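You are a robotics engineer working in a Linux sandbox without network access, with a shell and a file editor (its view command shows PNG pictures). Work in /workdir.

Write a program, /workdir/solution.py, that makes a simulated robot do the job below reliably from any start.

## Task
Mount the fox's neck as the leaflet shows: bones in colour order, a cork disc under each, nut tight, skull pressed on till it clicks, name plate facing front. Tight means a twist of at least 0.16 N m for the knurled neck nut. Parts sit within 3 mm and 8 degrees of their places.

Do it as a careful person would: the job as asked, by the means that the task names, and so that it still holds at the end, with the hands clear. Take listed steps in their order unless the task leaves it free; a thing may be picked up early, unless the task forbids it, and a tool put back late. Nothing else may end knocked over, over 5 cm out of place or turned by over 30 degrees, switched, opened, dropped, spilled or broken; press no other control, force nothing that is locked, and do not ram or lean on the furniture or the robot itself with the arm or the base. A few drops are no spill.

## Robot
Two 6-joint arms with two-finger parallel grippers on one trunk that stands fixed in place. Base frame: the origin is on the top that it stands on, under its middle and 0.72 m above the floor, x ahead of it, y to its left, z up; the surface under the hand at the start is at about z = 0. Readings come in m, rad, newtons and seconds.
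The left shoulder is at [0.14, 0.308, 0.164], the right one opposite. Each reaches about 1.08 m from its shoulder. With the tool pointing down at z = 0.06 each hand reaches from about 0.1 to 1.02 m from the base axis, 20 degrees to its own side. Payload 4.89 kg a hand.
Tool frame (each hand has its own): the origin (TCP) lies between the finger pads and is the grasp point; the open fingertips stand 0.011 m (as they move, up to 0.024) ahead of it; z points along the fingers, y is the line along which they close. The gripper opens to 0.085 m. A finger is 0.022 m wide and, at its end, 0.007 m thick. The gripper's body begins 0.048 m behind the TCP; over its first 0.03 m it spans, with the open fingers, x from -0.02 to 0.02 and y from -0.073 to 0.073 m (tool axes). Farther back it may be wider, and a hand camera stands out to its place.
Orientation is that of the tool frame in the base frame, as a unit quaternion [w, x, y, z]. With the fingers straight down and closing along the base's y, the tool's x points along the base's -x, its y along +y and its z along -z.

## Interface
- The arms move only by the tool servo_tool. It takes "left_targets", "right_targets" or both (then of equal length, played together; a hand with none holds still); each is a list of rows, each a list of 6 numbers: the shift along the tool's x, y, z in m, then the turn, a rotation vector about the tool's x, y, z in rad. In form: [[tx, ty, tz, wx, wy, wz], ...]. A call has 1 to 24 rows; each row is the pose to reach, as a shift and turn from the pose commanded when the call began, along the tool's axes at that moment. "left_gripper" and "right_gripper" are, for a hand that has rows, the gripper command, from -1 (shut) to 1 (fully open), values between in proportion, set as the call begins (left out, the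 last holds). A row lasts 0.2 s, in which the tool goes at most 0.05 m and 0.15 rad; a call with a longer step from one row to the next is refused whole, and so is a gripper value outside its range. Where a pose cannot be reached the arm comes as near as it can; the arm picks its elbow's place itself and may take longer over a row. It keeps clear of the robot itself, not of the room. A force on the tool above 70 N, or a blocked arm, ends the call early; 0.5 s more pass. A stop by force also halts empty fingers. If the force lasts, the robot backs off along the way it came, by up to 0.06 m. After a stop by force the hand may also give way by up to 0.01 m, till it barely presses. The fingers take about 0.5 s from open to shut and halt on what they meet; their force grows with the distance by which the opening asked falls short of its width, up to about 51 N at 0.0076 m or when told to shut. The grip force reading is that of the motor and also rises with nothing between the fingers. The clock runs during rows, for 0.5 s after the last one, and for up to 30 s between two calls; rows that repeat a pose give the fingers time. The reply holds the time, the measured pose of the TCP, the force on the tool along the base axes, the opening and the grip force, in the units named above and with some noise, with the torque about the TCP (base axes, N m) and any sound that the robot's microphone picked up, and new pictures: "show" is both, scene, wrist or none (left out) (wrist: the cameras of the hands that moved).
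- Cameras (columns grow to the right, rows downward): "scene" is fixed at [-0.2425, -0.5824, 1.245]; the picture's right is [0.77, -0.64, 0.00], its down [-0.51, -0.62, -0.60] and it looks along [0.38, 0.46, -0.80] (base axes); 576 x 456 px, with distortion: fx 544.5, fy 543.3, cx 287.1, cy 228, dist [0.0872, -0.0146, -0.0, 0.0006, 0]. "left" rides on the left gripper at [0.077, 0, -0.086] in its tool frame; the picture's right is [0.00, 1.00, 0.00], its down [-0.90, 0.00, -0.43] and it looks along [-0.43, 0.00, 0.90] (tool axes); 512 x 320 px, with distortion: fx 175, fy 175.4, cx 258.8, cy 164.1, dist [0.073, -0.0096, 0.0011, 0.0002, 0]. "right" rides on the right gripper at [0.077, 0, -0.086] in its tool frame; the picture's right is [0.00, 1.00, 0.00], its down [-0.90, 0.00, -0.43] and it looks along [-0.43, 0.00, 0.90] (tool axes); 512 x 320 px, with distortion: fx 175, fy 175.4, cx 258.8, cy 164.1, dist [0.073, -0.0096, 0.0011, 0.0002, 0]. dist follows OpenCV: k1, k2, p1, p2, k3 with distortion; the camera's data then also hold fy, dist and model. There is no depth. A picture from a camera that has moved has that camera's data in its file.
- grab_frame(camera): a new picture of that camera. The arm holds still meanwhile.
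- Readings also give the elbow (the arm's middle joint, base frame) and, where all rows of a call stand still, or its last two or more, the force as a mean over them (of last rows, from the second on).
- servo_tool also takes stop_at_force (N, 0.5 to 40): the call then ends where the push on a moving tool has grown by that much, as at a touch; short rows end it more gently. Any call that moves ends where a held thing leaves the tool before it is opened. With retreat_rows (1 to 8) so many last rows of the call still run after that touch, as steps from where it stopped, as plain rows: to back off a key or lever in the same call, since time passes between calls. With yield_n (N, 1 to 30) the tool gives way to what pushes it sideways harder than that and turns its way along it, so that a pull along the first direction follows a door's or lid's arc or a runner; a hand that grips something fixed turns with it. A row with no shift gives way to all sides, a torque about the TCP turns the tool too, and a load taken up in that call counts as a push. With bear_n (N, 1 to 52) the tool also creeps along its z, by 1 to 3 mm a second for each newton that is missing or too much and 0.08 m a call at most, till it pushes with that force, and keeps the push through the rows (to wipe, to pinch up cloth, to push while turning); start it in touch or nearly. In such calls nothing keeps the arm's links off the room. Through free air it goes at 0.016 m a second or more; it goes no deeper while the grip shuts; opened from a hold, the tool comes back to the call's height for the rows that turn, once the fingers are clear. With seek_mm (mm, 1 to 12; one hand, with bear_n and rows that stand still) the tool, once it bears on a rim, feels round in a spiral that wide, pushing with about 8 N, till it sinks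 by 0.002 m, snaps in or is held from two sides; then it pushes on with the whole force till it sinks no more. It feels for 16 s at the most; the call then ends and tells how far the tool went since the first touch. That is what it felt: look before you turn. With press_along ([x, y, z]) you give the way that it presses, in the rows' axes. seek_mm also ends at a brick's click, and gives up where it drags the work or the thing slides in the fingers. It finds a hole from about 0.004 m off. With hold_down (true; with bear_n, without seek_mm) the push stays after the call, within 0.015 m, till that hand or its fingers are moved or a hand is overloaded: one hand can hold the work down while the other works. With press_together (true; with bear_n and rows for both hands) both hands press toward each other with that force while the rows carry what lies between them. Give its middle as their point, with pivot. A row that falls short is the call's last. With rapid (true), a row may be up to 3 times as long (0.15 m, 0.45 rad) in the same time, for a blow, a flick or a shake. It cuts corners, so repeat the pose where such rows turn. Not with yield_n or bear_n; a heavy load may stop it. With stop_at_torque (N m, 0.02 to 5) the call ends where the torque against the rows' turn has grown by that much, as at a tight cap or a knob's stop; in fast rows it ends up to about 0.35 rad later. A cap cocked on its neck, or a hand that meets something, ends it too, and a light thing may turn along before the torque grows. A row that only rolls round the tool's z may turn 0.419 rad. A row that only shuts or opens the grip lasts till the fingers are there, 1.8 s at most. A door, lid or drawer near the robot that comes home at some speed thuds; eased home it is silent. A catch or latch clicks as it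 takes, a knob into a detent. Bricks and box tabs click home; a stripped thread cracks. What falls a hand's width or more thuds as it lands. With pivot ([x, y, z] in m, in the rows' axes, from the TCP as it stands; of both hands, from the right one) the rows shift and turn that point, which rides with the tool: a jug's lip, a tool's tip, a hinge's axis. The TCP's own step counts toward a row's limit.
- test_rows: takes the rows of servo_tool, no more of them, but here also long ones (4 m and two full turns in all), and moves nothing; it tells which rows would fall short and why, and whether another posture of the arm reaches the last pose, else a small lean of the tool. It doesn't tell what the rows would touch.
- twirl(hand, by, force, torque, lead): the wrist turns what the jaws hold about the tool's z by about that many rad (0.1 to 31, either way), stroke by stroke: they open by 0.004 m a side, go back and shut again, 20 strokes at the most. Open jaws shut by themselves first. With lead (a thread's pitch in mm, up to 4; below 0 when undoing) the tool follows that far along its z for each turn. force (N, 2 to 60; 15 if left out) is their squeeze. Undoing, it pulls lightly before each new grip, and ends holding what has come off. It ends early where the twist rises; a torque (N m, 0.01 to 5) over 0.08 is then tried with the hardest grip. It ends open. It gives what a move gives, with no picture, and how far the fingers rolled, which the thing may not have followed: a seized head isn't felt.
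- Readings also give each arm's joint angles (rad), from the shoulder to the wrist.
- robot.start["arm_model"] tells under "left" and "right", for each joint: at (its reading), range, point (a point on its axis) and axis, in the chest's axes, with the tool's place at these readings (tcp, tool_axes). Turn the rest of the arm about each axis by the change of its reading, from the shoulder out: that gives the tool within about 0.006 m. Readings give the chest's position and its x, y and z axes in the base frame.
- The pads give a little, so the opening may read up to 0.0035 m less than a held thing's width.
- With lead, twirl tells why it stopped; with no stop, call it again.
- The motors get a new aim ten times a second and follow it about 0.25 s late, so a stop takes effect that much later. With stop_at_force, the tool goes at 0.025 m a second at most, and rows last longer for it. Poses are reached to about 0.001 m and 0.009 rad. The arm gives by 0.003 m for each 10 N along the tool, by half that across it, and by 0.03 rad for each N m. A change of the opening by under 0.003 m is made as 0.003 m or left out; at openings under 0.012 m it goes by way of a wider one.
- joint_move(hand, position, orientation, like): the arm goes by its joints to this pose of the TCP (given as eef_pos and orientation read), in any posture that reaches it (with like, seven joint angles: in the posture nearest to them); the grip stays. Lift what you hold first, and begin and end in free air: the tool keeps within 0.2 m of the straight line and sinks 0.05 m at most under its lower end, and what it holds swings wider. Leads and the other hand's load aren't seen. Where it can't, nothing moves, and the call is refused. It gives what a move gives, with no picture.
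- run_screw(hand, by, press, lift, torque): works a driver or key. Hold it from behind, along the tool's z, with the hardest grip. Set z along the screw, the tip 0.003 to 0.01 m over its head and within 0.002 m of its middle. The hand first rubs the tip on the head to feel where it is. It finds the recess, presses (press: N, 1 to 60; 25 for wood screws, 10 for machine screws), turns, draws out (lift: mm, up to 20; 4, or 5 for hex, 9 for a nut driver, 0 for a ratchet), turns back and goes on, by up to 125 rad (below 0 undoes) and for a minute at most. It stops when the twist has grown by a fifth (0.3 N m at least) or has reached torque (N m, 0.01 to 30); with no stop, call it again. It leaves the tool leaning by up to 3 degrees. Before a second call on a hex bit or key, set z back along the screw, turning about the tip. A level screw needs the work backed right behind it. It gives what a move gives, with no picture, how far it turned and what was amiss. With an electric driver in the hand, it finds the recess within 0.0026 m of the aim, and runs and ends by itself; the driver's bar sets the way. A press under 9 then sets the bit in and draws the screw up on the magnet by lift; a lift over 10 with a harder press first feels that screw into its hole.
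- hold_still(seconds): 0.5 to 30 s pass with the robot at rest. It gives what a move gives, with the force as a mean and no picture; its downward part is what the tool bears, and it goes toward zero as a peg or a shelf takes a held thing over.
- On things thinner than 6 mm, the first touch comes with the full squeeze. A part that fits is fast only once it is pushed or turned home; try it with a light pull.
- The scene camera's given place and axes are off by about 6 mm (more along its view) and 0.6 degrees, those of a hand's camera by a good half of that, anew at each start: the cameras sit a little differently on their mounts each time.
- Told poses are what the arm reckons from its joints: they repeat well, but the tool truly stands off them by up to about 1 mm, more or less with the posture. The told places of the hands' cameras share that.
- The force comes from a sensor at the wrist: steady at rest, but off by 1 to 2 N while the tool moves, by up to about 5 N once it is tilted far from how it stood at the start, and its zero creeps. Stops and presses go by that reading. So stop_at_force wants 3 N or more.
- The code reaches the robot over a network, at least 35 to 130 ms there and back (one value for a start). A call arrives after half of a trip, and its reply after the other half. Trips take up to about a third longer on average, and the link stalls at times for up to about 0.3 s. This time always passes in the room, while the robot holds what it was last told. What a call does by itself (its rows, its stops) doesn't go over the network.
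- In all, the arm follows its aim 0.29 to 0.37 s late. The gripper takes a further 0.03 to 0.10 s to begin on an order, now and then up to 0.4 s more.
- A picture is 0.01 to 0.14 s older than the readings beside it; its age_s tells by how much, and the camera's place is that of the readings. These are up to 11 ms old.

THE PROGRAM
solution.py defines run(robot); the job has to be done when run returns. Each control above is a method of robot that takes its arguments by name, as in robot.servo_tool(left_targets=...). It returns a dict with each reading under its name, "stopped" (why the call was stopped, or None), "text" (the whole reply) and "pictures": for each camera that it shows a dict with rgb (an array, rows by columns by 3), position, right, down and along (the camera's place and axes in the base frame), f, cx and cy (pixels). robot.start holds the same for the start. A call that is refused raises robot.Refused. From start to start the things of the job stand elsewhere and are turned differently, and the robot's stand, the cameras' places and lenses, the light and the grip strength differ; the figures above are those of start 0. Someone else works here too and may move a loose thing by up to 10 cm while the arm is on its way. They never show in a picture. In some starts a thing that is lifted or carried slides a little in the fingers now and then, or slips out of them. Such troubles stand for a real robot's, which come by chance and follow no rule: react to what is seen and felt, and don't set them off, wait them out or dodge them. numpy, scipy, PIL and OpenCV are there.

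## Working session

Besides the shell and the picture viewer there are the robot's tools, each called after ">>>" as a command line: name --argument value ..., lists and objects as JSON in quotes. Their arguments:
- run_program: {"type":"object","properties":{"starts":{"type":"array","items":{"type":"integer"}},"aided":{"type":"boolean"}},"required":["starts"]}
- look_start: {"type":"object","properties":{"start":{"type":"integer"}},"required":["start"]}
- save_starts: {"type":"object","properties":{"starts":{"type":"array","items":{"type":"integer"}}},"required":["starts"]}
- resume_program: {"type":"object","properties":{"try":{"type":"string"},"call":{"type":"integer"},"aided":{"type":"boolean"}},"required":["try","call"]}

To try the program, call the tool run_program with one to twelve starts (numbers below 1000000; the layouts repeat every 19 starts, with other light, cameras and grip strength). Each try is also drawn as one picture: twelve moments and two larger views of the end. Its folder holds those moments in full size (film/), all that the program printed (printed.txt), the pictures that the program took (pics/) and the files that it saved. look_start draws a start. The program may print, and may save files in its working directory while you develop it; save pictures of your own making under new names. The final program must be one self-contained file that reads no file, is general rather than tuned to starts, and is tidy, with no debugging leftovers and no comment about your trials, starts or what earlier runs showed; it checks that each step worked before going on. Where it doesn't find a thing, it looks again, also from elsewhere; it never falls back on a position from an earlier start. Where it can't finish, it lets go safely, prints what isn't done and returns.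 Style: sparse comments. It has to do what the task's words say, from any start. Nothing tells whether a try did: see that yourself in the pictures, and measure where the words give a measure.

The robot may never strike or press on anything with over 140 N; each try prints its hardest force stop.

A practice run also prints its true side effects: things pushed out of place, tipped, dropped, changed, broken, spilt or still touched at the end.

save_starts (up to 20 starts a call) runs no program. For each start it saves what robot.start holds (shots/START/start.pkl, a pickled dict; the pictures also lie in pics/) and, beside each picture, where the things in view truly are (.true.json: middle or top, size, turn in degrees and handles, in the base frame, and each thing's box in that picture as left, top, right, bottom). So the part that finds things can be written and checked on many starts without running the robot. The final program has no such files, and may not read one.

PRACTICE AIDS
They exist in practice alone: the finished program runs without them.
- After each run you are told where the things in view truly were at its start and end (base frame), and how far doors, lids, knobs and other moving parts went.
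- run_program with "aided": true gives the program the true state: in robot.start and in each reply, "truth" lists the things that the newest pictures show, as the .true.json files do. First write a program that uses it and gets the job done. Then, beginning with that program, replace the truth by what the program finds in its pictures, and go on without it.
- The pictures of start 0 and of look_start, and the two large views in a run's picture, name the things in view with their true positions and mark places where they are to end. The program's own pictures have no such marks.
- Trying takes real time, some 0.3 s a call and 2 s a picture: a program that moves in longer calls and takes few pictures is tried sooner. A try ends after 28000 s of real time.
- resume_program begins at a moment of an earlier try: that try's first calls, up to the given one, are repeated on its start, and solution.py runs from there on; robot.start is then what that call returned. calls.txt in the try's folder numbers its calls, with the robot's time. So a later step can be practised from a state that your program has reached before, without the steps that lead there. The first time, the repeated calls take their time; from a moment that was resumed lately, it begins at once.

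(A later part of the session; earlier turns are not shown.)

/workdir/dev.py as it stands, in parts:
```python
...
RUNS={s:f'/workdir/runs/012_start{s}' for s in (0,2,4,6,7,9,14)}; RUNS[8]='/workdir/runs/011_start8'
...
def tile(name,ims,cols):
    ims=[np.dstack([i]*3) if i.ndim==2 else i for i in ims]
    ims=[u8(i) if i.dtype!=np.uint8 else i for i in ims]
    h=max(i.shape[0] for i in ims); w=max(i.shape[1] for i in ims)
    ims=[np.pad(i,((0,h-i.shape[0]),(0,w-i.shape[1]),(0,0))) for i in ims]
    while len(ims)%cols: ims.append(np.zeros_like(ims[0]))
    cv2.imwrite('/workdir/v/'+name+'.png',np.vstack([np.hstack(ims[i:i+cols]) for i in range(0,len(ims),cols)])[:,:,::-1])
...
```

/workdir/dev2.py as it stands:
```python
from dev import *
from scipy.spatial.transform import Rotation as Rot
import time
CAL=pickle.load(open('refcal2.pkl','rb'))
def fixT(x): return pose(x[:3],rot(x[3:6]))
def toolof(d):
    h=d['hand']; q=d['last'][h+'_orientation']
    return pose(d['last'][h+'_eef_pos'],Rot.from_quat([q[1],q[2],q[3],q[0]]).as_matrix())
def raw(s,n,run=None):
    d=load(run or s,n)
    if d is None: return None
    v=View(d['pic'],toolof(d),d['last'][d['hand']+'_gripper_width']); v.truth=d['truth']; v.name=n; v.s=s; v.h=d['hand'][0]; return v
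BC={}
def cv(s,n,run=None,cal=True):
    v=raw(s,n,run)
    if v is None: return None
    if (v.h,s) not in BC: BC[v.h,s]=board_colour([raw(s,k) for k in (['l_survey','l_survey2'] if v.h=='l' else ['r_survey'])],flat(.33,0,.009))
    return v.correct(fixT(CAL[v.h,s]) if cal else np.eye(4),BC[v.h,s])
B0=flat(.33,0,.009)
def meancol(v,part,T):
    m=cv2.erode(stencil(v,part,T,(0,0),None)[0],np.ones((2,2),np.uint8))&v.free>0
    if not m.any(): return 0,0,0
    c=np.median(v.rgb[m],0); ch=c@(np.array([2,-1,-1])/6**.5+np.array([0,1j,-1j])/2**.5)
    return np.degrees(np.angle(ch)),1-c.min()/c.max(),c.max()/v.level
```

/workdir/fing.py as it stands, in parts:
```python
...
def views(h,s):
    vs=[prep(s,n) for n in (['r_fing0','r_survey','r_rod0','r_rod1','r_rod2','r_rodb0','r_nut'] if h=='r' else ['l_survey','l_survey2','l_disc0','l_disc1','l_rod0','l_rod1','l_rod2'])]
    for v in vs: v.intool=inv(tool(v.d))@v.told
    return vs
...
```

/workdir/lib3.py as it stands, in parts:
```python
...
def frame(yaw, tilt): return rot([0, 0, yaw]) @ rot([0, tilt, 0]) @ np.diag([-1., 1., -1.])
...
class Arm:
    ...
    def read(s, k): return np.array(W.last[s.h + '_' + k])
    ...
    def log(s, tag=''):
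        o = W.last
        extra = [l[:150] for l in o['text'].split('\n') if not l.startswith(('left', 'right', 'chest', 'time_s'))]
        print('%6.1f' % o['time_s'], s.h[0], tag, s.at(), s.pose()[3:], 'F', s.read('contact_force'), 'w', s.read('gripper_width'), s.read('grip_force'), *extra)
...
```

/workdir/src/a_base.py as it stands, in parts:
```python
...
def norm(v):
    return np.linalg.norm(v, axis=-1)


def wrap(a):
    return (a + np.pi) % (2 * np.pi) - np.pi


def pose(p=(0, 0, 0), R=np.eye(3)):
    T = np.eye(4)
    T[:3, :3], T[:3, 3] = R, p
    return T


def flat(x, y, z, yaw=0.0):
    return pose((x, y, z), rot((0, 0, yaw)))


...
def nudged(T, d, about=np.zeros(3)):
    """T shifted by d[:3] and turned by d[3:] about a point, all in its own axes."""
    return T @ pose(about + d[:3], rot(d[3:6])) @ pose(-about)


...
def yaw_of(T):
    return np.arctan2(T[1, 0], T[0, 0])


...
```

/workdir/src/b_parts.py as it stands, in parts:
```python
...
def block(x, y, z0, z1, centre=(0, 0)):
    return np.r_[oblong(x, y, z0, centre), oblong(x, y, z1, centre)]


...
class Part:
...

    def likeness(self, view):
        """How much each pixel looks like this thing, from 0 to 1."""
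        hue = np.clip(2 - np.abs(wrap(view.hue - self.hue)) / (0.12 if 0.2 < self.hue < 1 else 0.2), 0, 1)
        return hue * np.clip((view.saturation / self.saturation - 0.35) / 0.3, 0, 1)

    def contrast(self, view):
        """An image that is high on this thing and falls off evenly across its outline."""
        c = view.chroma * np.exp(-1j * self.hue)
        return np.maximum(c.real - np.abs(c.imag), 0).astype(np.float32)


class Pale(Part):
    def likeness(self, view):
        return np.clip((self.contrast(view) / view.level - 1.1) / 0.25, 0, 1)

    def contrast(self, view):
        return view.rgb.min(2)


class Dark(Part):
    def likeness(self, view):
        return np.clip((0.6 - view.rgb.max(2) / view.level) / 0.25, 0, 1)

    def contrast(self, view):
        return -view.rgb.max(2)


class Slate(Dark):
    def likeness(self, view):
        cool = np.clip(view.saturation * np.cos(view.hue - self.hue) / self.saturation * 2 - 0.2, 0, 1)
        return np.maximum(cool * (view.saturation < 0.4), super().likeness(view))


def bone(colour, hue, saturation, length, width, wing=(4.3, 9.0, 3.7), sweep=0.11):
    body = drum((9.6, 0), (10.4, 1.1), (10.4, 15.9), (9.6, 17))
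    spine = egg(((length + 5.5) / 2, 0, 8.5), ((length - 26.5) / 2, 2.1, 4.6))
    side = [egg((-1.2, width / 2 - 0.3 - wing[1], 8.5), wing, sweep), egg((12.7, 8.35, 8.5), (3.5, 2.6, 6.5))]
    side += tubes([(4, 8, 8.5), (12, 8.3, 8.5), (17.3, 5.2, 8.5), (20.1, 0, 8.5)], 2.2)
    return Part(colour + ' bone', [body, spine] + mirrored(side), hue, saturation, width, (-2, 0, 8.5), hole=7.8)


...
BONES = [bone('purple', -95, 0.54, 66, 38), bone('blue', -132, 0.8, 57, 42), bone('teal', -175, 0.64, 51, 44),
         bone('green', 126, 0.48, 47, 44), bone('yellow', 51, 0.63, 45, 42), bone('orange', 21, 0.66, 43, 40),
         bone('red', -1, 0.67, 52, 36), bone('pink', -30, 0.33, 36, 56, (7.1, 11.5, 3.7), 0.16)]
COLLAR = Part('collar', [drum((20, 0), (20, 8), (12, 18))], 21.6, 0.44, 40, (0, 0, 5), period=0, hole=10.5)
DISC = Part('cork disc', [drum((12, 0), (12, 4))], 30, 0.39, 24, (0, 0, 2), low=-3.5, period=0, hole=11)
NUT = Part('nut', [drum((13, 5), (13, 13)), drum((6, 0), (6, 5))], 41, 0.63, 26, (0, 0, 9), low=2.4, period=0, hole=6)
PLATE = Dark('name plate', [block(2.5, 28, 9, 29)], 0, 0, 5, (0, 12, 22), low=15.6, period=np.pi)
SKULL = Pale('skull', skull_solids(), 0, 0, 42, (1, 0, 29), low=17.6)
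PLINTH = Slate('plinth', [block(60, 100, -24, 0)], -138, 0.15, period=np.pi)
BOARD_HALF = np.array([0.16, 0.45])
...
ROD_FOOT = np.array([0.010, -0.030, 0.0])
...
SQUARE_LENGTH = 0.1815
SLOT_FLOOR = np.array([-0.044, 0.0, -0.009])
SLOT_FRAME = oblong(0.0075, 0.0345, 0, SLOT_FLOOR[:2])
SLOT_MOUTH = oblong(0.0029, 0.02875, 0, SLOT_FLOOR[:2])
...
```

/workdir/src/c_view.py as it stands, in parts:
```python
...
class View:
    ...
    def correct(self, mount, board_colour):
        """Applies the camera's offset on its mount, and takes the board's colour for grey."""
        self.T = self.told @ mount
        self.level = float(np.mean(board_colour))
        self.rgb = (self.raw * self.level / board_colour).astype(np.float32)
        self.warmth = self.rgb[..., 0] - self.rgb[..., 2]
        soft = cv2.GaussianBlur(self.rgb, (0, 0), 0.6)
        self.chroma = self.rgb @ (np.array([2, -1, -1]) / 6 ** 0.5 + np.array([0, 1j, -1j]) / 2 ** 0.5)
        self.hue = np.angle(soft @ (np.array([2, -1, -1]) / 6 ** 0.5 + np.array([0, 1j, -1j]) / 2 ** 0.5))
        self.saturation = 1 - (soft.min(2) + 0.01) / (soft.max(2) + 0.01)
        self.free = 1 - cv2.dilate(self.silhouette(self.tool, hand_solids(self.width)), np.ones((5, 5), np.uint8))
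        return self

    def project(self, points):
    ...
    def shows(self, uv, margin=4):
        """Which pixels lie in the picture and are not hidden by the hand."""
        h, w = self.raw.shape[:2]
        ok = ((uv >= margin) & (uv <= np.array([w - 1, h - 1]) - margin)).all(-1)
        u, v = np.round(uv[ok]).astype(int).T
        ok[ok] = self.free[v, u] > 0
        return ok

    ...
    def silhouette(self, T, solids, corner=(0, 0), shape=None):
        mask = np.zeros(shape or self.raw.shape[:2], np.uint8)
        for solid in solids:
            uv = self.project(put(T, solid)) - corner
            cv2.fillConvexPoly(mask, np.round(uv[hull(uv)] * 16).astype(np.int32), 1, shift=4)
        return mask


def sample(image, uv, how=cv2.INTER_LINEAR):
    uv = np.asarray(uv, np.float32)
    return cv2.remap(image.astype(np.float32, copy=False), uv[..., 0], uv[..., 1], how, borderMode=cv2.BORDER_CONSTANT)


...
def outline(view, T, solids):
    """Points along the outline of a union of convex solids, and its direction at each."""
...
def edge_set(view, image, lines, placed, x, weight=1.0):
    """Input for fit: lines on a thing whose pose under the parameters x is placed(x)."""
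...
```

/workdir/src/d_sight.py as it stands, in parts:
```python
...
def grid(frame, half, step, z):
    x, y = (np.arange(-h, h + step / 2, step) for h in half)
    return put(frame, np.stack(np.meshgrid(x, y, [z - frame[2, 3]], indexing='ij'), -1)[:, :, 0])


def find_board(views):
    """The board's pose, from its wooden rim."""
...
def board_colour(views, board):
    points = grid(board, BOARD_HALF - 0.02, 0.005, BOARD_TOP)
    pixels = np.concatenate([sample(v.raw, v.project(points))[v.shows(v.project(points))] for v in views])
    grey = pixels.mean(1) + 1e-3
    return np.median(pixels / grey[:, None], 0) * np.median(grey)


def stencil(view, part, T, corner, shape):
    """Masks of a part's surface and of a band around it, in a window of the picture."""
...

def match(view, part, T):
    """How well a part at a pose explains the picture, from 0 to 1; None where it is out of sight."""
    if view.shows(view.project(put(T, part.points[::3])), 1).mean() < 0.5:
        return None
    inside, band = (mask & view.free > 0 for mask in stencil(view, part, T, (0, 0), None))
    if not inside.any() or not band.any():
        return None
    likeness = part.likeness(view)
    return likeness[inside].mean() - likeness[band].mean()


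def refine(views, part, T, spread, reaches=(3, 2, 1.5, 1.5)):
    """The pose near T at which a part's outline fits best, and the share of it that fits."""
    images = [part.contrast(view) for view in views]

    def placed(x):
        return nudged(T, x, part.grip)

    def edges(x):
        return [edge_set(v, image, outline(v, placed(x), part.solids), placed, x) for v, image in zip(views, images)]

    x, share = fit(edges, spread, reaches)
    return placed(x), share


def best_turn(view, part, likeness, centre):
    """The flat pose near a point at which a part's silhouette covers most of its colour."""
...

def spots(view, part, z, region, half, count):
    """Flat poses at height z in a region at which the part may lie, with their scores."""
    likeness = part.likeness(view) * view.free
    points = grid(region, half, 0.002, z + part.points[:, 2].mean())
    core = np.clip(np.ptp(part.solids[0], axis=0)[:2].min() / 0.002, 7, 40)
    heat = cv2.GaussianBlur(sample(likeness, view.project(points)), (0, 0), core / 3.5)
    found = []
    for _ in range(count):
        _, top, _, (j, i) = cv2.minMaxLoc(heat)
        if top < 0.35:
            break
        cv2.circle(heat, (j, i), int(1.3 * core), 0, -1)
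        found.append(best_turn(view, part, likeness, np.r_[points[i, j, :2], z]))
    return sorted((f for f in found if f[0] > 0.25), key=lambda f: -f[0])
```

View /workdir/v/a.png

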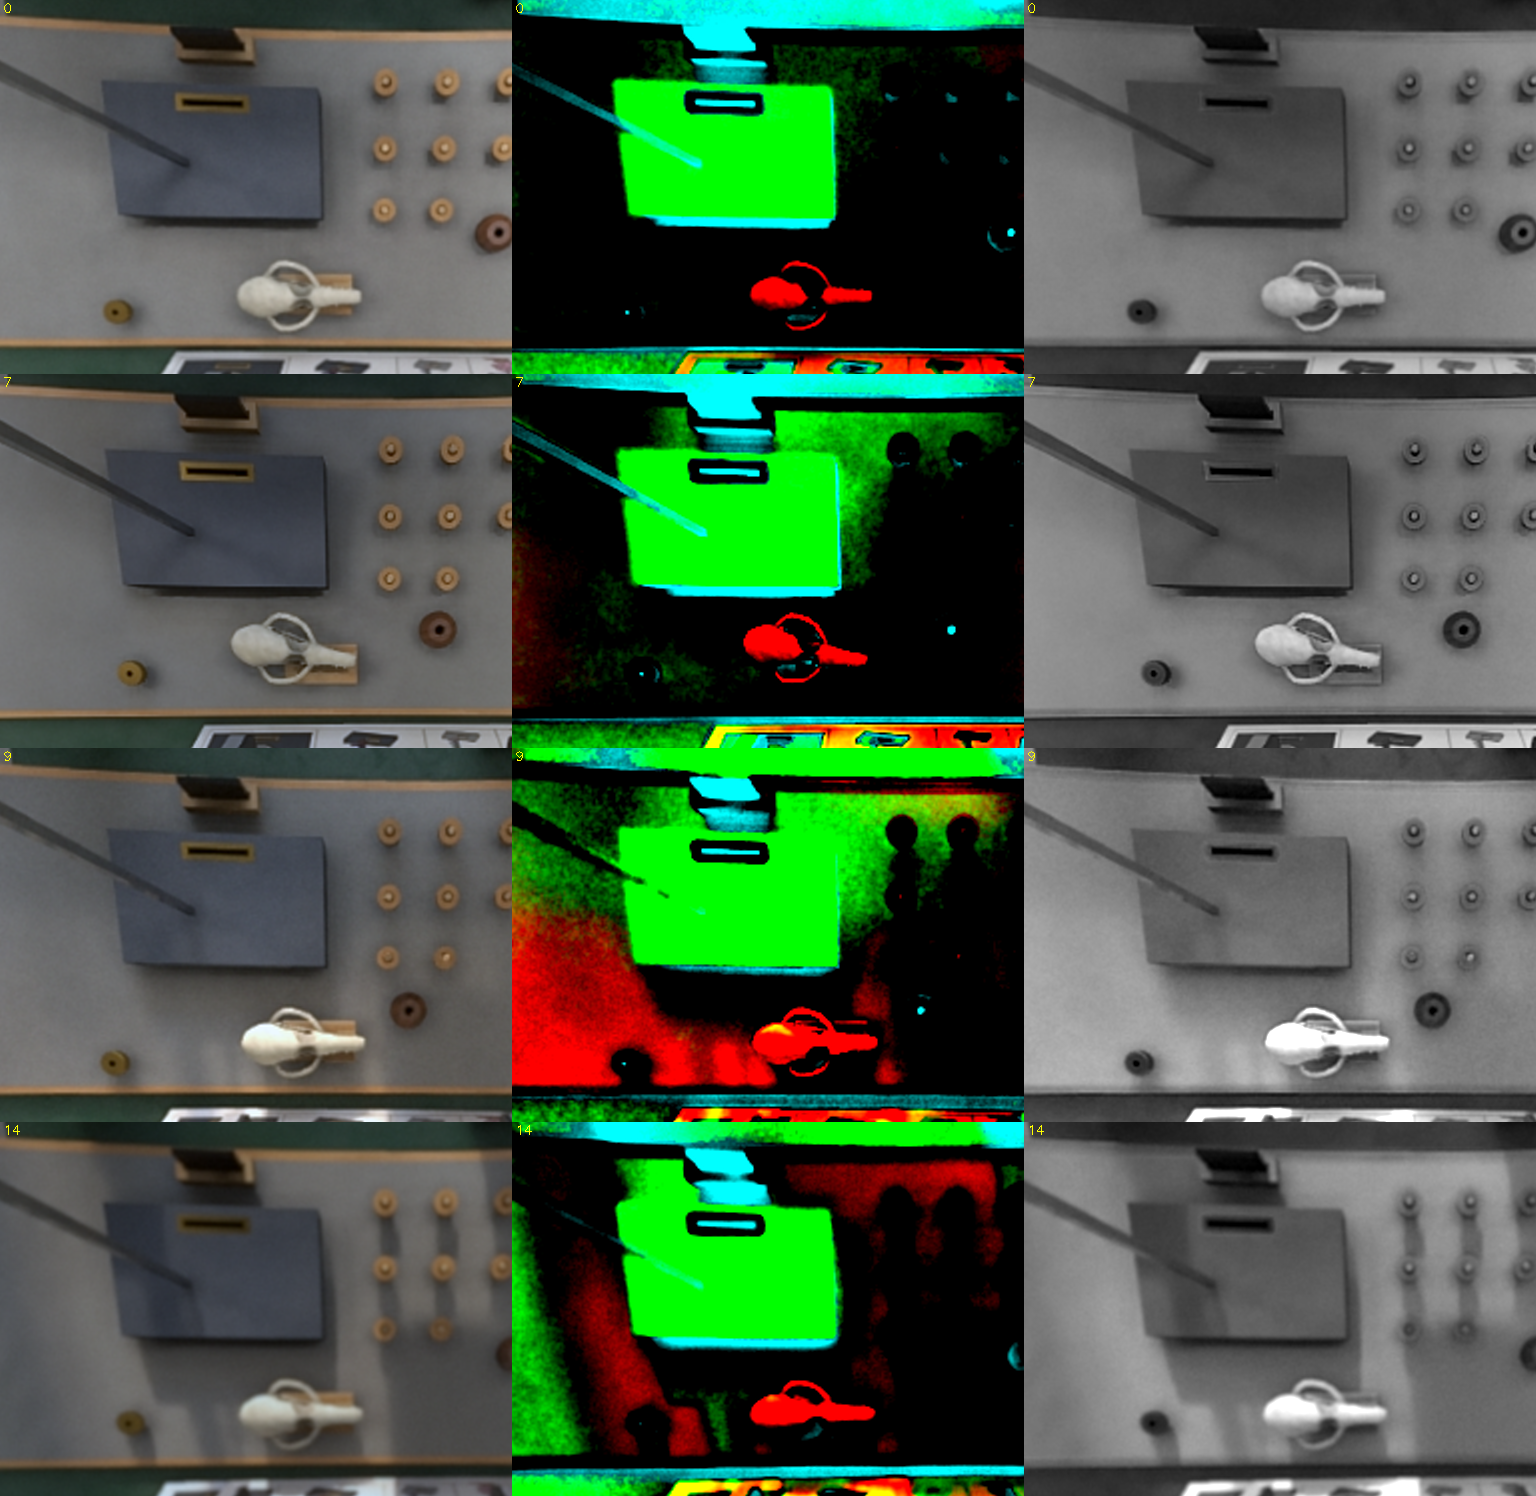

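```bash
cd /workdir && python3 - <<'E'
s=open('src/b_parts.py').read()
a=s.index('    def likeness'); b=s.index('def bone(')
s=s[:a]+'''    def likeness(self, view):
        """How much each pixel looks like this thing, up to 1."""
        hue = np.clip(2 - np.abs(wrap(view.hue - self.hue)) / (0.12 if 0.2 < self.hue < 1 else 0.2), 0, 1)
        strong = np.clip((view.saturation / self.saturation - 0.4) / 0.3, 0, 1)
        return hue * strong * np.clip((view.rgb.max(2) / view.level - 0.2) / 0.15, 0, 1)

    def contrast(self, view):
        """An image that is high on this thing and falls off evenly across its outline."""
        c = chroma(view.rgb) * np.exp(-1j * self.hue)
        return np.maximum(c.real - np.abs(c.imag), 0).astype(np.float32)

    def has_colour(self, rgb):
        return (abs(wrap(np.angle(chroma(rgb)) - self.hue)) < (0.13 if 0.2 < self.hue < 1 else 0.25)
                and 0.7 < (1 - rgb.min() / rgb.max()) / self.saturation < 1.35)


class Pale(Part):
    def likeness(self, view):
        return np.clip(np.log(self.contrast(view) / view.level + 0.01) / 0.55, -0.6, 1.5)

    def contrast(self, view):
        return view.rgb.min(2)

    def has_colour(self, rgb):
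        return rgb.min() > 0.75 * rgb.max()


class Dark(Part):
    def likeness(self, view):
        return np.clip((0.6 - view.rgb.max(2) / view.level) / 0.35, 0, 1)

    def contrast(self, view):
        return -view.rgb.max(2)

    def has_colour(self, rgb):
        return rgb[0] > rgb[1] > rgb[2]


class Slate(Part):
    def likeness(self, view):
        return np.clip(view.saturation * np.cos(view.hue - self.hue) / self.saturation, -0.3, 1.5)

    def contrast(self, view):
        return -view.rgb[..., 0]

    def has_colour(self, rgb):
        return rgb[2] > rgb[0]


def chroma(rgb):
    """A colour as a complex number whose angle is its hue."""
    return rgb @ (np.array([2, -1, -1]) / 6 ** 0.5 + np.array([0, 1j, -1j]) / 2 ** 0.5)


'''+s[b:]
a=s.index('BONES = '); b=s.index('COLLAR = ')
s=s[:a]+'''BONES = [bone('purple', -94, 0.49, 66, 38), bone('blue', -131, 0.6, 57, 42), bone('teal', -175, 0.56, 51, 44),
         bone('green', 122, 0.42, 47, 44), bone('yellow', 50, 0.59, 45, 42), bone('orange', 21, 0.64, 43, 40),
         bone('red', 0, 0.6, 52, 36), bone('pink', -30, 0.37, 36, 56, (7.1, 11.5, 3.7), 0.16)]
'''+s[b:]
s=s.replace("30, 0.39, 24","30, 0.38, 24").replace("41, 0.63, 26","41, 0.57, 26")
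open('src/b_parts.py','w').write(s)
s=open('src/c_view.py').read()
s=s.replace('''        self.chroma = self.rgb @ (np.array([2, -1, -1]) / 6 ** 0.5 + np.array([0, 1j, -1j]) / 2 ** 0.5)
        self.hue = np.angle(soft @ (np.array([2, -1, -1]) / 6 ** 0.5 + np.array([0, 1j, -1j]) / 2 ** 0.5))
''','''        self.hue = np.angle(chroma(soft))
''')
open('src/c_view.py','w').write(s)
s=open('src/d_sight.py').read()
s=s.replace('''    likeness = part.likeness(view)
    return likeness[inside].mean() - likeness[band].mean()
''','''    likeness = part.likeness(view)
    return part.has_colour(np.median(view.rgb[inside], 0) + 1e-4) * (likeness[inside].mean() - likeness[band].mean())
''')
a=s.index('def spots')
s=s[:a]+'''def search(view, part, z, region, half, count=8):
    """Flat poses at height z in a region at which the part is seen, with their scores, best first."""
    likeness = part.likeness(view) * view.free
    points = grid(region, half, 0.002, z + part.points[:, 2].mean())
    core = max(np.ptp(part.solids[0], axis=0)[:2].min() / 0.002, 8)
    plan = sample(likeness, view.project(points))
    heat = cv2.GaussianBlur(plan, (0, 0), core / 3.5) - 0.7 * cv2.GaussianBlur(plan, (0, 0), core)
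    found = []
    for _ in range(count):
        _, top, _, (j, i) = cv2.minMaxLoc(heat)
        if top < 0.15:
            break
        cv2.circle(heat, (j, i), int(1.3 * core), 0, -1)
        score, T = best_turn(view, part, likeness, np.r_[points[i, j, :2], z])
        if score > 0.2 and norm(T[:2, 3] - points[i, j, :2]) > 0.006:
            score, T = best_turn(view, part, likeness, T[:3, 3])
        if score < 0.2 or any(gap(T, other)[0] < 0.005 for _, other in found):
            continue
        T, share = refine([view], part, T, [0.003, 0.003, 0, 0, 0, 0.15 * bool(part.period)])
        found.append((np.sqrt(max(match(view, part, T) or 0, 0) * share), T))
    return sorted(found, key=lambda f: -f[0])
'''
open('src/d_sight.py','w').write(s)
E
cat > t.py <<'E'
from dev2 import *
import collections
R=collections.defaultdict(list)
for s in RUNS:
  for n in ['r_survey','l_survey','l_survey2']:
    v=cv(s,n)
    for part,z,cnt in [(b,.009,3) for b in BONES]+[(COLLAR,.009,14),(DISC,.018,30),(NUT,.009,14),(PLATE,.014,16),(SKULL,.012,8),(PLINTH,.033,3)]:
        f=search(v,part,z,B0,BOARD_HALF+.03,cnt)
        key=dict(PLATE='name plate').get(part.name,part.name.replace(' bone',' neck').split()[-1] if 'bone' not in part.name else part.name.split()[0])
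        tr=[t for t in v.truth if key in t['name'] and 'leaflet' not in t['name']]
        C=[np.array(t['centre'][:2]) for t in tr]
        if part is DISC: C=[np.array([x,y]) for x in (.22,.28,.34) for y in (.275,.335,.395)][:-1]
        if part is PLATE: C=[np.array([.192,.11])]
        if part is PLINTH: C=[np.array([.29,.11])]
        if part is NUT and not C: C=[np.array([.445,0])]
        if part is SKULL and not C: C=[np.array([.43,.187])]
        good=[];bad=[0]
        for sc,T in f:
            c=put(T,(part.points.max(0)+part.points.min(0))/2)[:2]
            d=min([norm(c-k) for k in C]+[1])
            (good if d<(.012 if part not in (NUT,SKULL) else .03) else bad).append((sc,d) if d<(.012 if part not in (NUT,SKULL) else .03) else sc)
        good=sorted(good)[::-1][:len(C)]
        R[part.name,n].append('%s/%.2f'%('%.2f(%.0f)%s'%(good[-1][0],max(g[1] for g in good)*1e3,len(good) if part is DISC else '') if good else '-',max(bad)))
for k in sorted(R): print('%-12s %-9s'%k,' '.join(R[k]))
E
time python3 t.py
```

```text
blue bone    l_survey  -/0.00 -/0.00 -/0.00 -/0.00 -/0.00 -/0.00 -/0.00 -/0.00
blue bone    l_survey2 0.82(1)/0.36 0.83(1)/0.34 0.76(0)/0.30 0.80(1)/0.40 0.82(1)/0.00 0.82(1)/0.00 0.79(0)/0.00 0.87(1)/0.29
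blue bone    r_survey  0.86(1)/0.33 0.82(1)/0.36 0.84(1)/0.39 0.83(1)/0.27 0.83(1)/0.34 0.82(1)/0.25 0.89(2)/0.31 0.88(1)/0.32
collar       l_survey  0.88(1)/0.00 0.94(0)/0.00 0.89(0)/0.00 0.88(0)/0.00 0.94(0)/0.00 0.94(0)/0.00 0.72(2)/0.00 0.90(0)/0.00
collar       l_survey2 0.89(2)/0.47 0.92(1)/0.47 0.77(2)/0.46 0.89(0)/0.42 0.93(1)/0.47 0.90(0)/0.00 0.68(3)/0.45 0.94(1)/0.48
collar       r_survey  -/0.42 -/0.46 -/0.47 0.88(2)/0.48 -/0.47 -/0.44 -/0.41 -/0.43
cork disc    l_survey  0.00(1)8/0.55 0.94(1)8/0.45 0.85(1)8/0.49 0.84(1)8/0.50 0.93(1)8/0.60 0.81(1)8/0.55 0.92(1)8/0.49 0.85(2)8/0.44
cork disc    l_survey2 0.88(2)8/0.52 0.91(2)8/0.52 0.88(1)8/0.30 0.89(1)8/0.35 0.92(1)8/0.64 0.89(2)8/0.47 0.91(1)8/0.47 0.83(2)8/0.30
cork disc    r_survey  -/0.44 -/0.52 -/0.43 -/0.46 -/0.66 -/0.53 -/0.46 -/0.40
green bone   l_survey  -/0.00 -/0.27 -/0.00 -/0.00 -/0.00 -/0.00 -/0.27 -/0.00
green bone   l_survey2 0.91(1)/0.00 0.90(0)/0.00 0.82(1)/0.00 0.90(2)/0.00 0.87(1)/0.22 0.90(0)/0.00 0.85(1)/0.00 0.87(2)/0.00
green bone   r_survey  0.91(0)/0.00 0.85(0)/0.00 0.86(2)/0.00 0.89(1)/0.00 0.86(1)/0.00 0.92(0)/0.00 0.93(1)/0.38 0.84(0)/0.00
name plate   l_survey  0.63(3)/0.59 0.66(3)/0.54 0.65(3)/0.54 0.61(3)/0.52 0.62(4)/0.57 0.83(2)/0.43 0.78(2)/0.66 0.61(4)/0.53
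name plate   l_survey2 0.76(1)/0.46 0.67(2)/0.56 0.86(2)/0.57 0.82(2)/0.53 0.68(3)/0.51 0.79(1)/0.47 0.74(3)/0.49 0.76(1)/0.50
name plate   r_survey  0.58(5)/0.53 0.69(5)/0.52 0.66(5)/0.64 0.65(4)/0.57 0.55(4)/0.58 0.63(5)/0.53 0.69(1)/0.47 0.66(5)/0.61
nut          l_survey  0.66(11)/0.00 0.74(19)/0.27 0.70(26)/0.32 0.67(5)/0.00 0.78(6)/0.00 0.72(19)/0.41 0.68(6)/0.41 0.75(5)/0.27
nut          l_survey2 0.80(11)/0.00 0.83(19)/0.00 0.77(27)/0.00 0.70(4)/0.28 0.85(5)/0.00 0.79(20)/0.00 0.00(5)/0.00 0.81(4)/0.25
nut          r_survey  0.76(12)/0.39 0.74(19)/0.00 0.74(29)/0.46 0.67(5)/0.40 0.69(4)/0.39 0.81(21)/0.47 0.81(5)/0.00 0.88(0)/0.40
orange bone  l_survey  -/0.00 -/0.49 -/0.45 -/0.00 -/0.41 -/0.00 -/0.00 -/0.55
orange bone  l_survey2 0.91(2)/0.00 0.94(1)/0.56 0.91(2)/0.57 0.91(2)/0.44 0.93(2)/0.56 0.89(1)/0.00 0.86(1)/0.00 0.92(2)/0.60
orange bone  r_survey  0.94(0)/0.00 0.91(1)/0.00 0.93(2)/0.00 0.93(2)/0.00 0.91(1)/0.00 0.94(1)/0.00 0.93(1)/0.00 0.92(1)/0.00
pink bone    l_survey  -/0.00 -/0.00 -/0.00 -/0.00 -/0.00 -/0.00 -/0.00 -/0.00
pink bone    l_survey2 -/0.91 -/0.93 -/0.89 -/0.93 -/0.94 -/0.94 -/0.88 -/0.88
pink bone    r_survey  -/0.92 -/0.93 -/0.92 -/0.91 -/0.89 -/0.94 0.93(1)/0.00 0.94(1)/0.00
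plinth       l_survey  0.76(1)/0.69 0.77(1)/0.82 0.80(1)/0.42 0.74(1)/0.27 0.79(1)/0.27 0.71(1)/0.67 0.75(1)/0.38 0.79(1)/0.00
plinth       l_survey2 0.76(1)/0.52 0.87(1)/0.69 0.75(0)/0.70 0.79(1)/0.56 0.89(1)/0.65 0.71(1)/0.68 0.77(0)/0.45 0.93(1)/0.74
plinth       r_survey  0.73(1)/0.00 0.67(1)/0.48 0.66(12)/0.00 0.58(1)/0.00 0.57(1)/0.00 0.68(0)/0.00 0.66(8)/0.32 0.76(1)/0.28
purple bone  l_survey  -/0.00 -/0.00 -/0.00 -/0.00 -/0.00 -/0.00 -/0.00 -/0.00
purple bone  l_survey2 0.77(2)/0.00 0.72(1)/0.00 0.83(0)/0.00 0.75(2)/0.00 0.75(1)/0.00 0.75(1)/0.00 0.70(1)/0.00 0.84(1)/0.00
purple bone  r_survey  0.75(2)/0.00 0.71(2)/0.00 0.82(2)/0.00 0.72(1)/0.00 0.81(1)/0.00 0.83(1)/0.00 0.86(2)/0.00 0.75(2)/0.00
red bone     l_survey  0.93(1)/0.00 0.95(1)/0.00 0.91(2)/0.00 -/0.50 0.90(2)/0.00 0.92(2)/0.00 0.91(0)/0.00 0.00(2)/0.00
red bone     l_survey2 0.89(1)/0.00 0.92(0)/0.00 0.85(1)/0.00 0.90(1)/0.00 0.92(1)/0.00 0.89(1)/0.00 0.00(1)/0.00 0.91(1)/0.00
red bone     r_survey  0.86(0)/0.00 0.89(1)/0.00 0.82(1)/0.00 0.89(1)/0.00 0.86(1)/0.00 0.91(0)/0.00 0.87(1)/0.00 0.88(1)/0.00
skull        l_survey  0.82(0)/0.61 0.92(1)/0.37 0.86(0)/0.33 0.83(0)/0.35 0.88(19)/0.72 0.90(1)/0.70 0.82(1)/0.72 0.89(0)/0.34
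skull        l_survey2 0.83(1)/0.37 0.88(1)/0.54 0.85(0)/0.49 0.84(0)/0.38 0.85(19)/0.46 0.93(1)/0.58 0.85(1)/0.54 0.91(0)/0.53
skull        r_survey  0.73(1)/0.50 0.83(1)/0.45 0.82(1)/0.44 0.75(2)/0.46 0.77(18)/0.41 0.87(1)/0.41 0.85(1)/0.46 0.86(1)/0.54
teal bone    l_survey  -/0.00 -/0.00 -/0.00 -/0.00 -/0.00 -/0.00 -/0.00 -/0.00
teal bone    l_survey2 0.79(2)/0.00 0.82(1)/0.00 0.78(0)/0.00 0.77(2)/0.00 0.82(2)/0.00 0.81(1)/0.00 0.79(1)/0.00 0.76(0)/0.00
teal bone    r_survey  0.87(0)/0.00 0.79(0)/0.00 0.74(2)/0.00 0.82(1)/0.00 0.83(2)/0.00 0.89(1)/0.00 0.87(1)/0.00 0.84(2)/0.00
yellow bone  l_survey  -/0.00 -/0.00 -/0.00 -/0.00 -/0.34 -/0.00 -/0.00 -/0.00
yellow bone  l_survey2 0.88(2)/0.00 0.80(1)/0.00 0.90(1)/0.00 0.85(1)/0.00 0.88(0)/0.00 0.88(0)/0.00 0.87(1)/0.00 0.92(0)/0.00
yellow bone  r_survey  0.90(0)/0.36 0.86(0)/0.31 0.85(1)/0.00 0.85(0)/0.00 0.82(2)/0.19 0.87(1)/0.00 0.85(1)/0.00 0.86(1)/0.33
real	1m41.529s
user	1m41.530s
sys	0m0.168s
```

```bash
cd /workdir && cat > t2.py <<'E'
from dev2 import *
import collections
R=collections.defaultdict(list)
for s in RUNS:
  for n in ['r_survey','l_survey','l_survey2','l_disc0','l_disc1','l_disc2','l_collar','r_nut','r_nut1']+['r_'+b.name.split()[0] for b in BONES]:
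    v=cv(s,n)
    if v is None: continue
    for t in v.truth:
        for part in BONES+[COLLAR,DISC,NUT]:
            if (part.name.split()[0]+' ' in t['name']+' ') and t['tilt']==0:
                y=np.radians(t['yaw']); T=flat(*t['centre'][:2],t['foot_top_z'][0],y)
                T=T@pose(-(part.points.max(0)+part.points.min(0))/2*[1,1,0])
                m=match(v,part,T)
                if m is not None: R[part.name].append((*meancol(v,part,T),m))
for k,r in R.items():
    r=np.array(r); p=[q for q in BONES+[COLLAR,DISC,NUT] if q.name==k][0]
    r[:,0]=np.degrees(wrap(np.radians(r[:,0])-p.hue))
    print('%-12s'%k,len(r),'dhue',np.percentile(r[:,0],[0,2,50,98,100]).round(),'sat',np.percentile(r[:,1],[0,2,50,98,100]),'val',np.percentile(r[:,2],[0,2,50,98,100]),'m',np.percentile(r[:,3],[2,10,50]))
E
time python3 t2.py
```

```text
Traceback (most recent call last):
  File "/workdir/t2.py", line 10, in <module>
    if (part.name.split()[0]+' ' in t['name']+' ') and t['tilt']==0:
                                                       ~^^^^^^^^
KeyError: 'tilt'

real	0m11.491s
user	0m11.313s
sys	0m0.256s
```

```bash
cd /workdir && sed -i "s/t\['tilt'\]==0/t.get('tilt',1)==0/" t2.py && time python3 t2.py
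```

```text
purple bone  72 dhue [-3. -3. -0.  5.  8.] sat [0.44 0.45 0.55 0.63 0.64] val [0.58 0.6  0.81 0.99 1.  ] m [0.66 0.74 0.82]
blue bone    49 dhue [-4. -3. -1.  2.  2.] sat [0.58 0.58 0.7  0.77 0.78] val [0.71 0.73 1.05 1.29 1.32] m [0.73 0.75 0.82]
teal bone    39 dhue [-3. -3. -1.  1.  1.] sat [0.53 0.54 0.63 0.76 0.79] val [0.65 0.67 0.87 0.97 0.98] m [0.54 0.74 0.79]
green bone   46 dhue [-9. -8.  0.  4.  6.] sat [0.4  0.4  0.48 0.63 0.65] val [0.46 0.47 0.81 1.   1.02] m [0.   0.71 0.8 ]
yellow bone  39 dhue [-2. -1.  1.  4.  4.] sat [0.58 0.59 0.71 0.84 0.85] val [0.81 0.84 1.21 1.4  1.47] m [0.   0.68 0.78]
orange bone  72 dhue [-1. -1.  2.  6.  7.] sat [0.6  0.63 0.71 0.8  0.8 ] val [0.68 0.83 1.1  1.36 1.39] m [0.7  0.75 0.84]
red bone     38 dhue [-2. -1.  1.  4.  5.] sat [0.46 0.5  0.6  0.71 0.72] val [0.67 0.68 0.84 1.24 1.26] m [0.52 0.75 0.82]
collar       37 dhue [-2. -2.  1.  5.  5.] sat [0.36 0.38 0.47 0.58 0.61] val [0.44 0.45 0.64 0.79 0.8 ] m [0.59 0.66 0.81]
cork disc    308 dhue [-5. -4.  1.  6.  9.] sat [0.3  0.32 0.41 0.5  0.53] val [0.6  0.7  1.24 1.72 1.85] m [0.   0.67 0.87]
pink bone    20 dhue [-4. -3.  1.  5.  5.] sat [0.37 0.37 0.43 0.46 0.46] val [1.01 1.02 1.34 1.51 1.52] m [0.73 0.77 0.82]
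nut          2 dhue [1. 1. 1. 1. 1.] sat [0.6  0.6  0.61 0.63 0.63] val [0.89 0.9  0.95 1.   1.  ] m [0.82 0.82 0.83]
real	0m12.356s
user	0m12.458s
sys	0m0.096s
```

```bash
cd /workdir && python3 - <<'E'
s=open('src/b_parts.py').read()
a=s.index('    def has_colour'); b=s.index('def chroma')
s=s[:a]+'''    def colour_fit(self, rgb):
        hue = wrap(np.angle(chroma(rgb)) - self.hue) / (0.19 if 0.2 < self.hue < 1 else 0.3)
        saturation = np.log((1.001 - rgb.min() / rgb.max()) / self.saturation) / 0.38
        return 1 / (1 + hue ** 4 + saturation ** 4)


class Pale(Part):
    def likeness(self, view):
        return np.clip(np.log(self.contrast(view) / view.level + 0.01) / 0.55, -0.6, 1.5)

    def contrast(self, view):
        return view.rgb.min(2)

    def colour_fit(self, rgb):
        return 1 / (1 + ((1 - rgb.min() / rgb.max()) / 0.3) ** 4)


class Dark(Part):
    def likeness(self, view):
        return np.clip((0.6 - view.rgb.max(2) / view.level) / 0.35, 0, 1)

    def contrast(self, view):
        return -view.rgb.max(2)

    def colour_fit(self, rgb):
        return float(rgb[0] > rgb[1] > rgb[2])


class Slate(Part):
    def likeness(self, view):
        return np.clip(view.saturation * np.cos(view.hue - self.hue) / self.saturation, -0.3, 1.5)

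    def contrast(self, view):
        return -view.rgb[..., 0]

    def colour_fit(self, rgb):
        return float(rgb[2] > rgb[0])


'''+s[b:]
a=s.index('BONES = '); b=s.index('COLLAR = ')
s=s[:a]+'''BONES = [bone('purple', -94, 0.52, 66, 38), bone('blue', -132, 0.65, 57, 42), bone('teal', -176, 0.6, 51, 44),
         bone('green', 122, 0.46, 47, 44), bone('yellow', 51, 0.66, 45, 42), bone('orange', 23, 0.69, 43, 40),
         bone('red', 1, 0.6, 52, 36), bone('pink', -29, 0.4, 36, 56, (7.1, 11.5, 3.7), 0.16)]
'''+s[b:]
s=s.replace("30, 0.38, 24","31, 0.4, 24").replace("41, 0.57, 26","41, 0.58, 26").replace("21.6, 0.44, 40","22, 0.46, 40")
s=s.replace("(view.saturation / self.saturation - 0.4) / 0.3","(view.saturation / self.saturation - 0.37) / 0.28")
open('src/b_parts.py','w').write(s)
s=open('src/d_sight.py').read()
s=s.replace("part.has_colour(","part.colour_fit(")
s=s.replace('''def match(view, part, T):
    """How well a part at a pose explains the picture, from 0 to 1; None where it is out of sight."""
    if view.shows(view.project(put(T, part.points[::3])), 1).mean() < 0.5:
        return None
    inside, band = (mask & view.free > 0 for mask in stencil(view, part, T, (0, 0), None))
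    if not inside.any() or not band.any():
        return None
''','''def in_sight(view, part, T):
    return view.shows(view.project(put(T, part.points[::3]))).mean()


def match(view, part, T):
    """How well a part at a pose explains the picture, up to about 1."""
    inside, band = (mask & view.free > 0 for mask in stencil(view, part, T, (0, 0), None))
    if not inside.any() or not band.any():
        return 0.0
''')
s=s.replace('''    """The pose near T at which a part's outline fits best, and the share of it that fits."""''','''    """The pose near T at which a part's outline fits best, and how sure that sighting is."""''')
s=s.replace('''    return placed(x), share

''','''    return placed(x), np.sqrt(share * np.clip(match(views[0], part, placed(x)), 0, 1))

''')
s=s.replace('''        T, share = refine([view], part, T, [0.003, 0.003, 0, 0, 0, 0.15 * bool(part.period)])
        found.append((np.sqrt(max(match(view, part, T) or 0, 0) * share), T))
    return sorted(found, key=lambda f: -f[0])
''','''        T, score = refine([view], part, T, [0.003, 0.003, 0, 0, 0, 0.15 * bool(part.period)])
        found.append((score * min(1, 1.5 * in_sight(view, part, T)), T))
    return sorted(found, key=lambda f: -f[0])


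def locate(views, part, z, region, half, count=8):
    """Like search, but each sighting is weighed by all the views that ought to show it."""
    sightings = [search(view, part, z, region, half, count) for view in views]
    weighed = []
    for score, T in itertools.chain(*sightings):
        votes = [max([0] + [s for s, U in seen if gap(T, U)[0] < 0.012])
                 for view, seen in zip(views, sightings) if in_sight(view, part, T) > 0.9]
        weighed.append((0.6 * score + 0.4 * np.mean(votes or [0]), T))
    found = []
    for score, T in sorted(weighed, key=lambda f: -f[0]):
        if all(gap(T, U)[0] > 0.018 for _, U in found):
            found.append((score, T))
    return found


def slot_in_front(views, plinth):
    """The plinth's pose, turned so that the brass frame of its slot is at the front."""
    def brass(T):
        return sum(view.warmth[view.silhouette(T, [SLOT_FRAME]) > 0].sum() for view in views)

    return max(plinth, plinth @ flat(0, 0, 0, np.pi), key=brass)


def finger_lines():
    """The sharp edges of the fully open pads, in the tool's frame."""
    points, ways = [], []
    for side in (1, -1):
        for a, b, count in [((8, 42.6, 10.7), (-8, 42.6, 10.7), 12), ((-10.2, 42.6, 5), (-10.2, 42.6, -24), 30),
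                            ((-10.2, 43.6, -26.3), (-10.2, 46.1, -26.3), 4)]:
            a, b = np.array([a, b]) * [MM, side * MM, MM]
            points.append(np.linspace(a, b, count))
            ways.append(np.tile((a - b) * side, (count, 1)))
    return np.concatenate(points), np.concatenate(ways)


def through(view, mount, T):
    """The pose at which T would appear if the camera sat on its mount with another offset."""
    return view.T @ inv(view.told @ nudged(np.eye(4), mount)) @ T


def rough_mount(views):
    """The camera's shift on its mount, from where the open fingers appear."""
    def fall(shift):
        _, uv, normal, _, _ = edge_set(views[0], None, finger_lines(),
                                       lambda x: through(views[0], x, views[0].tool), shift)
        both = np.array([uv - 1.5 * normal, uv + 1.5 * normal])
        return sum(np.clip(np.diff(sample(grey, both), axis=0), -0.1, 0.15).sum() for grey in greys)

    greys = [view.rgb.mean(2) for view in views]
    across, along = np.arange(-6, 6.1, 1.5) * MM, np.arange(-10, 10.1, 2.5) * MM
    return max((np.r_[shift, 0, 0, 0] for shift in itertools.product(across, across, along)), key=fall)


def plinth_edges(view, placed, x, rod=False):
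    def edges(image, solid):
        return edge_set(view, image, outline(view, placed(x), [solid]), placed, x)

    sets = [edges(view.warmth, SLOT_FRAME), edges(-view.warmth, SLOT_MOUTH)]
    if rod:
        points, ways = outline(view, placed(x), [block(0.0035, 0.0035, 0.12, SQUARE_LENGTH, ROD_FOOT[:2])])
        upright = np.abs(ways[:, 2]) > 0.01
        sets.append(edge_set(view, -view.rgb.mean(2), (points[upright], ways[upright]), placed, x, 0.5))
    return sets


def calibrate(views, close_views, mount, plinth):
    """Fits the camera's offset to the fingers, and with it the plinth to its slot and rod."""
    def edges(x, rod):
        sets = []
        for view in views + close_views:
            sets.append(edge_set(view, -view.rgb.mean(2), finger_lines(),
                                 lambda y, v=view: through(v, y[:6], v.tool), x, 0.5))
            if plinth is not None:
                sets += plinth_edges(view, lambda y, v=view: through(v, y[:6], nudged(plinth, y[6:])), x,
                                     rod and view in close_views)
        return sets

    spread = [0.004, 0.004, 0.005, 0.006, 0.006, 0.006, 0.005, 0.005, 0.0005, 0, 0, 0.03]
    x, _ = fit(lambda x: edges(x, False), spread, (3, 3, 2, 2), np.r_[mount, np.zeros(6)])
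    x, share = fit(lambda x: edges(x, True), spread, (4, 3, 2, 1.5, 1.5), x)
    return x[:6], None if plinth is None else nudged(plinth, x[6:]), share
''')
open('src/d_sight.py','w').write(s)
E
cat > t.py <<'E'
from dev2 import *
for s in RUNS:
    V={h:[raw(s,n) for n in ns] for h,ns in dict(l=['l_survey','l_survey2'],r=['r_survey','r_fing0']).items()}
    B=find_board(V['l']+V['r']); M={}; C={}
    for h in V:
        C[h]=board_colour(V[h],B); m=rough_mount(V[h]); M[h],_,sh=calibrate(V[h],[],m,None)
        for v in V[h]: v.correct(nudged(np.eye(4),M[h]),C[h])
    vs=V['l']+V['r'][:1]
    out=[]
    for part,z,cnt,k in [(PLINTH,.033,3,1),(PLATE,.014,16,1),(SKULL,.012,8,1),(DISC,.018,30,8),(NUT,.009,14,1),(COLLAR,.009,14,1)]:
        f=locate(vs,part,z,B,BOARD_HALF+.03,cnt)+[(0,np.eye(4))]*9
        out.append('%s %.2f/%.2f %s'%(part.name[:6],f[k-1][0],f[k][0],np.round(f[0][1][:2,3]*1e3)))
        if part is PLINTH: P=slot_in_front(vs,f[0][1])
    print(s,' '.join(out))
    for h in V:
        close=[raw(s,h+'_rod%d'%i).correct(nudged(np.eye(4),M[h]),C[h]) for i in range(3)]
        m,Q,sh=calibrate(V[h][:2 if h=='l' else 1],close,M[h],P)
        print('    ',h,'mount err',(m-CAL[h,s])[:3]*1e3,np.degrees((m-CAL[h,s])[3:]),'rod',put(Q,ROD_FOOT)*1e3,'slot',put(Q,SLOT_FLOOR)[:2]*1e3,'yaw %.2f share %.2f'%(np.degrees(yaw_of(Q)),sh))
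E
time python3 t.py
```

```text
0 plinth 0.76/0.41 [289. 111.] name p 0.72/0.56 [192. 112.] skull 0.81/0.45 [430. 140.] cork d 0.88/0.58 [280. 336.] nut 0.75/0.36 [450. -10.] collar 0.88/0.46 [364. 396.]
     l mount err [ 0.18  0.05 -0.21] [-0.04 -0.    0.1 ] rod [300.45  80.    33.11] slot [246.35 109.81] yaw 0.19 share 0.82
     r mount err [ 0.17  0.11 -0.06] [ 0.12 -0.09 -0.02] rod [299.97  79.85  33.02] slot [245.8  109.54] yaw 0.33 share 0.89
2 plinth 0.81/0.52 [289. 108.] name p 0.68/0.50 [191. 109.] skull 0.89/0.50 [429. 139.] cork d 0.94/0.51 [279. 274.] nut 0.82/0.33 [425.   2.] collar 0.93/0.47 [432. 395.]
     l mount err [-0.24  0.21 -0.32] [ 0.04  0.11 -0.07] rod [300.25  79.5   33.  ] slot [246.17 109.37] yaw 0.14 share 0.73
     r mount err [ 0.18  0.04 -0.08] [ 0.1  -0.06  0.07] rod [300.14  79.16  33.09] slot [246.23 109.32] yaw -0.17 share 0.73
4 plinth 0.76/0.42 [289. 108.] name p 0.80/0.53 [191. 108.] skull 0.85/0.36 [428. 139.] cork d 0.91/0.64 [338. 274.] nut 0.76/0.48 [424. -19.] collar 0.86/0.48 [364. 411.]
     l mount err [-0.11  0.23  0.13] [ 0.14 -0.03 -0.07] rod [299.67  79.75  33.06] slot [245.43 109.32] yaw 0.45 share 0.80
     r mount err [0.15 0.04 0.11] [ 0.03 -0.03  0.12] rod [300.92  80.06  32.99] slot [246.86 109.96] yaw 0.11 share 0.85
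6 plinth 0.74/0.26 [288. 109.] name p 0.78/0.47 [191. 109.] skull 0.82/0.38 [428. 139.] cork d 0.88/0.63 [338. 334.] nut 0.73/0.36 [438.  -1.] collar 0.89/0.47 [413.  83.]
     l mount err [ 0.04 -0.12  1.03] [ 0.07 -0.07 -0.05] rod [299.72  79.82  33.03] slot [245.78 109.93] yaw -0.11 share 0.84
     r mount err [ 0.55  0.39 -0.35] [ 0.29 -0.25  0.08] rod [299.96  79.67  33.05] slot [246.   109.74] yaw -0.07 share 0.88
7 plinth 0.83/0.30 [290. 110.] name p 0.62/0.51 [193. 110.] skull 0.85/0.35 [406. 130.] cork d 0.93/0.62 [340. 335.] nut 0.84/0.38 [439.   0.] collar 0.94/0.49 [392. 328.]
     l mount err [-0.36  0.26  0.04] [ 0.16  0.12 -0.08] rod [299.69  79.52  32.98] slot [245.88 109.87] yaw -0.36 share 0.76
     r mount err [0.07 0.31 0.03] [ 0.19 -0.05  0.05] rod [300.59  79.97  33.04] slot [246.5  109.81] yaw 0.17 share 0.81
9 plinth 0.71/0.41 [290. 110.] name p 0.80/0.49 [194. 111.] skull 0.87/0.50 [430. 138.] cork d 0.87/0.51 [282. 333.] nut 0.80/0.32 [452. -19.] collar 0.93/0.41 [395. 297.]
     l mount err [0.15 0.35 0.31] [ 0.12 -0.05  0.  ] rod [299.6   79.35  32.96] slot [245.68 109.48] yaw -0.14 share 0.77
     r mount err [ 0.5   0.37 -0.04] [ 0.21 -0.16  0.08] rod [299.84  79.45  33.09] slot [245.97 109.69] yaw -0.26 share 0.77
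14 plinth 0.73/0.44 [291. 108.] name p 0.75/0.55 [193. 109.] skull 0.83/0.46 [430. 137.] cork d 0.88/0.51 [340. 332.] nut 0.72/0.26 [439.  -2.] collar 0.64/0.44 [366. 417.]
     l mount err [0.45 0.32 0.09] [ 0.01 -0.14  0.06] rod [300.17  79.69  33.02] slot [246.08 109.52] yaw 0.17 share 0.69
     r mount err [ 0.21  0.06 -0.32] [ 0.06 -0.15 -0.13] rod [299.6   79.38  33.02] slot [245.53 109.27] yaw 0.12 share 0.77
8 plinth 0.87/0.44 [290. 109.] name p 0.73/0.52 [193. 109.] skull 0.89/0.42 [430. 139.] cork d 0.89/0.43 [280. 334.] nut 0.86/0.39 [438.  -0.] collar 0.94/0.49 [425. 325.]
     l mount err [-0.29 -0.02 -0.34] [ 0.06  0.05 -0.15] rod [299.89  79.48  33.02] slot [245.94 109.57] yaw -0.10 share 0.78
     r mount err [0.75 0.62 0.  ] [ 0.29 -0.21  0.12] rod [300.36  79.13  33.13] slot [246.21 108.86] yaw 0.29 share 0.82
real	1m19.283s
user	1m19.158s
sys	0m0.232s
```

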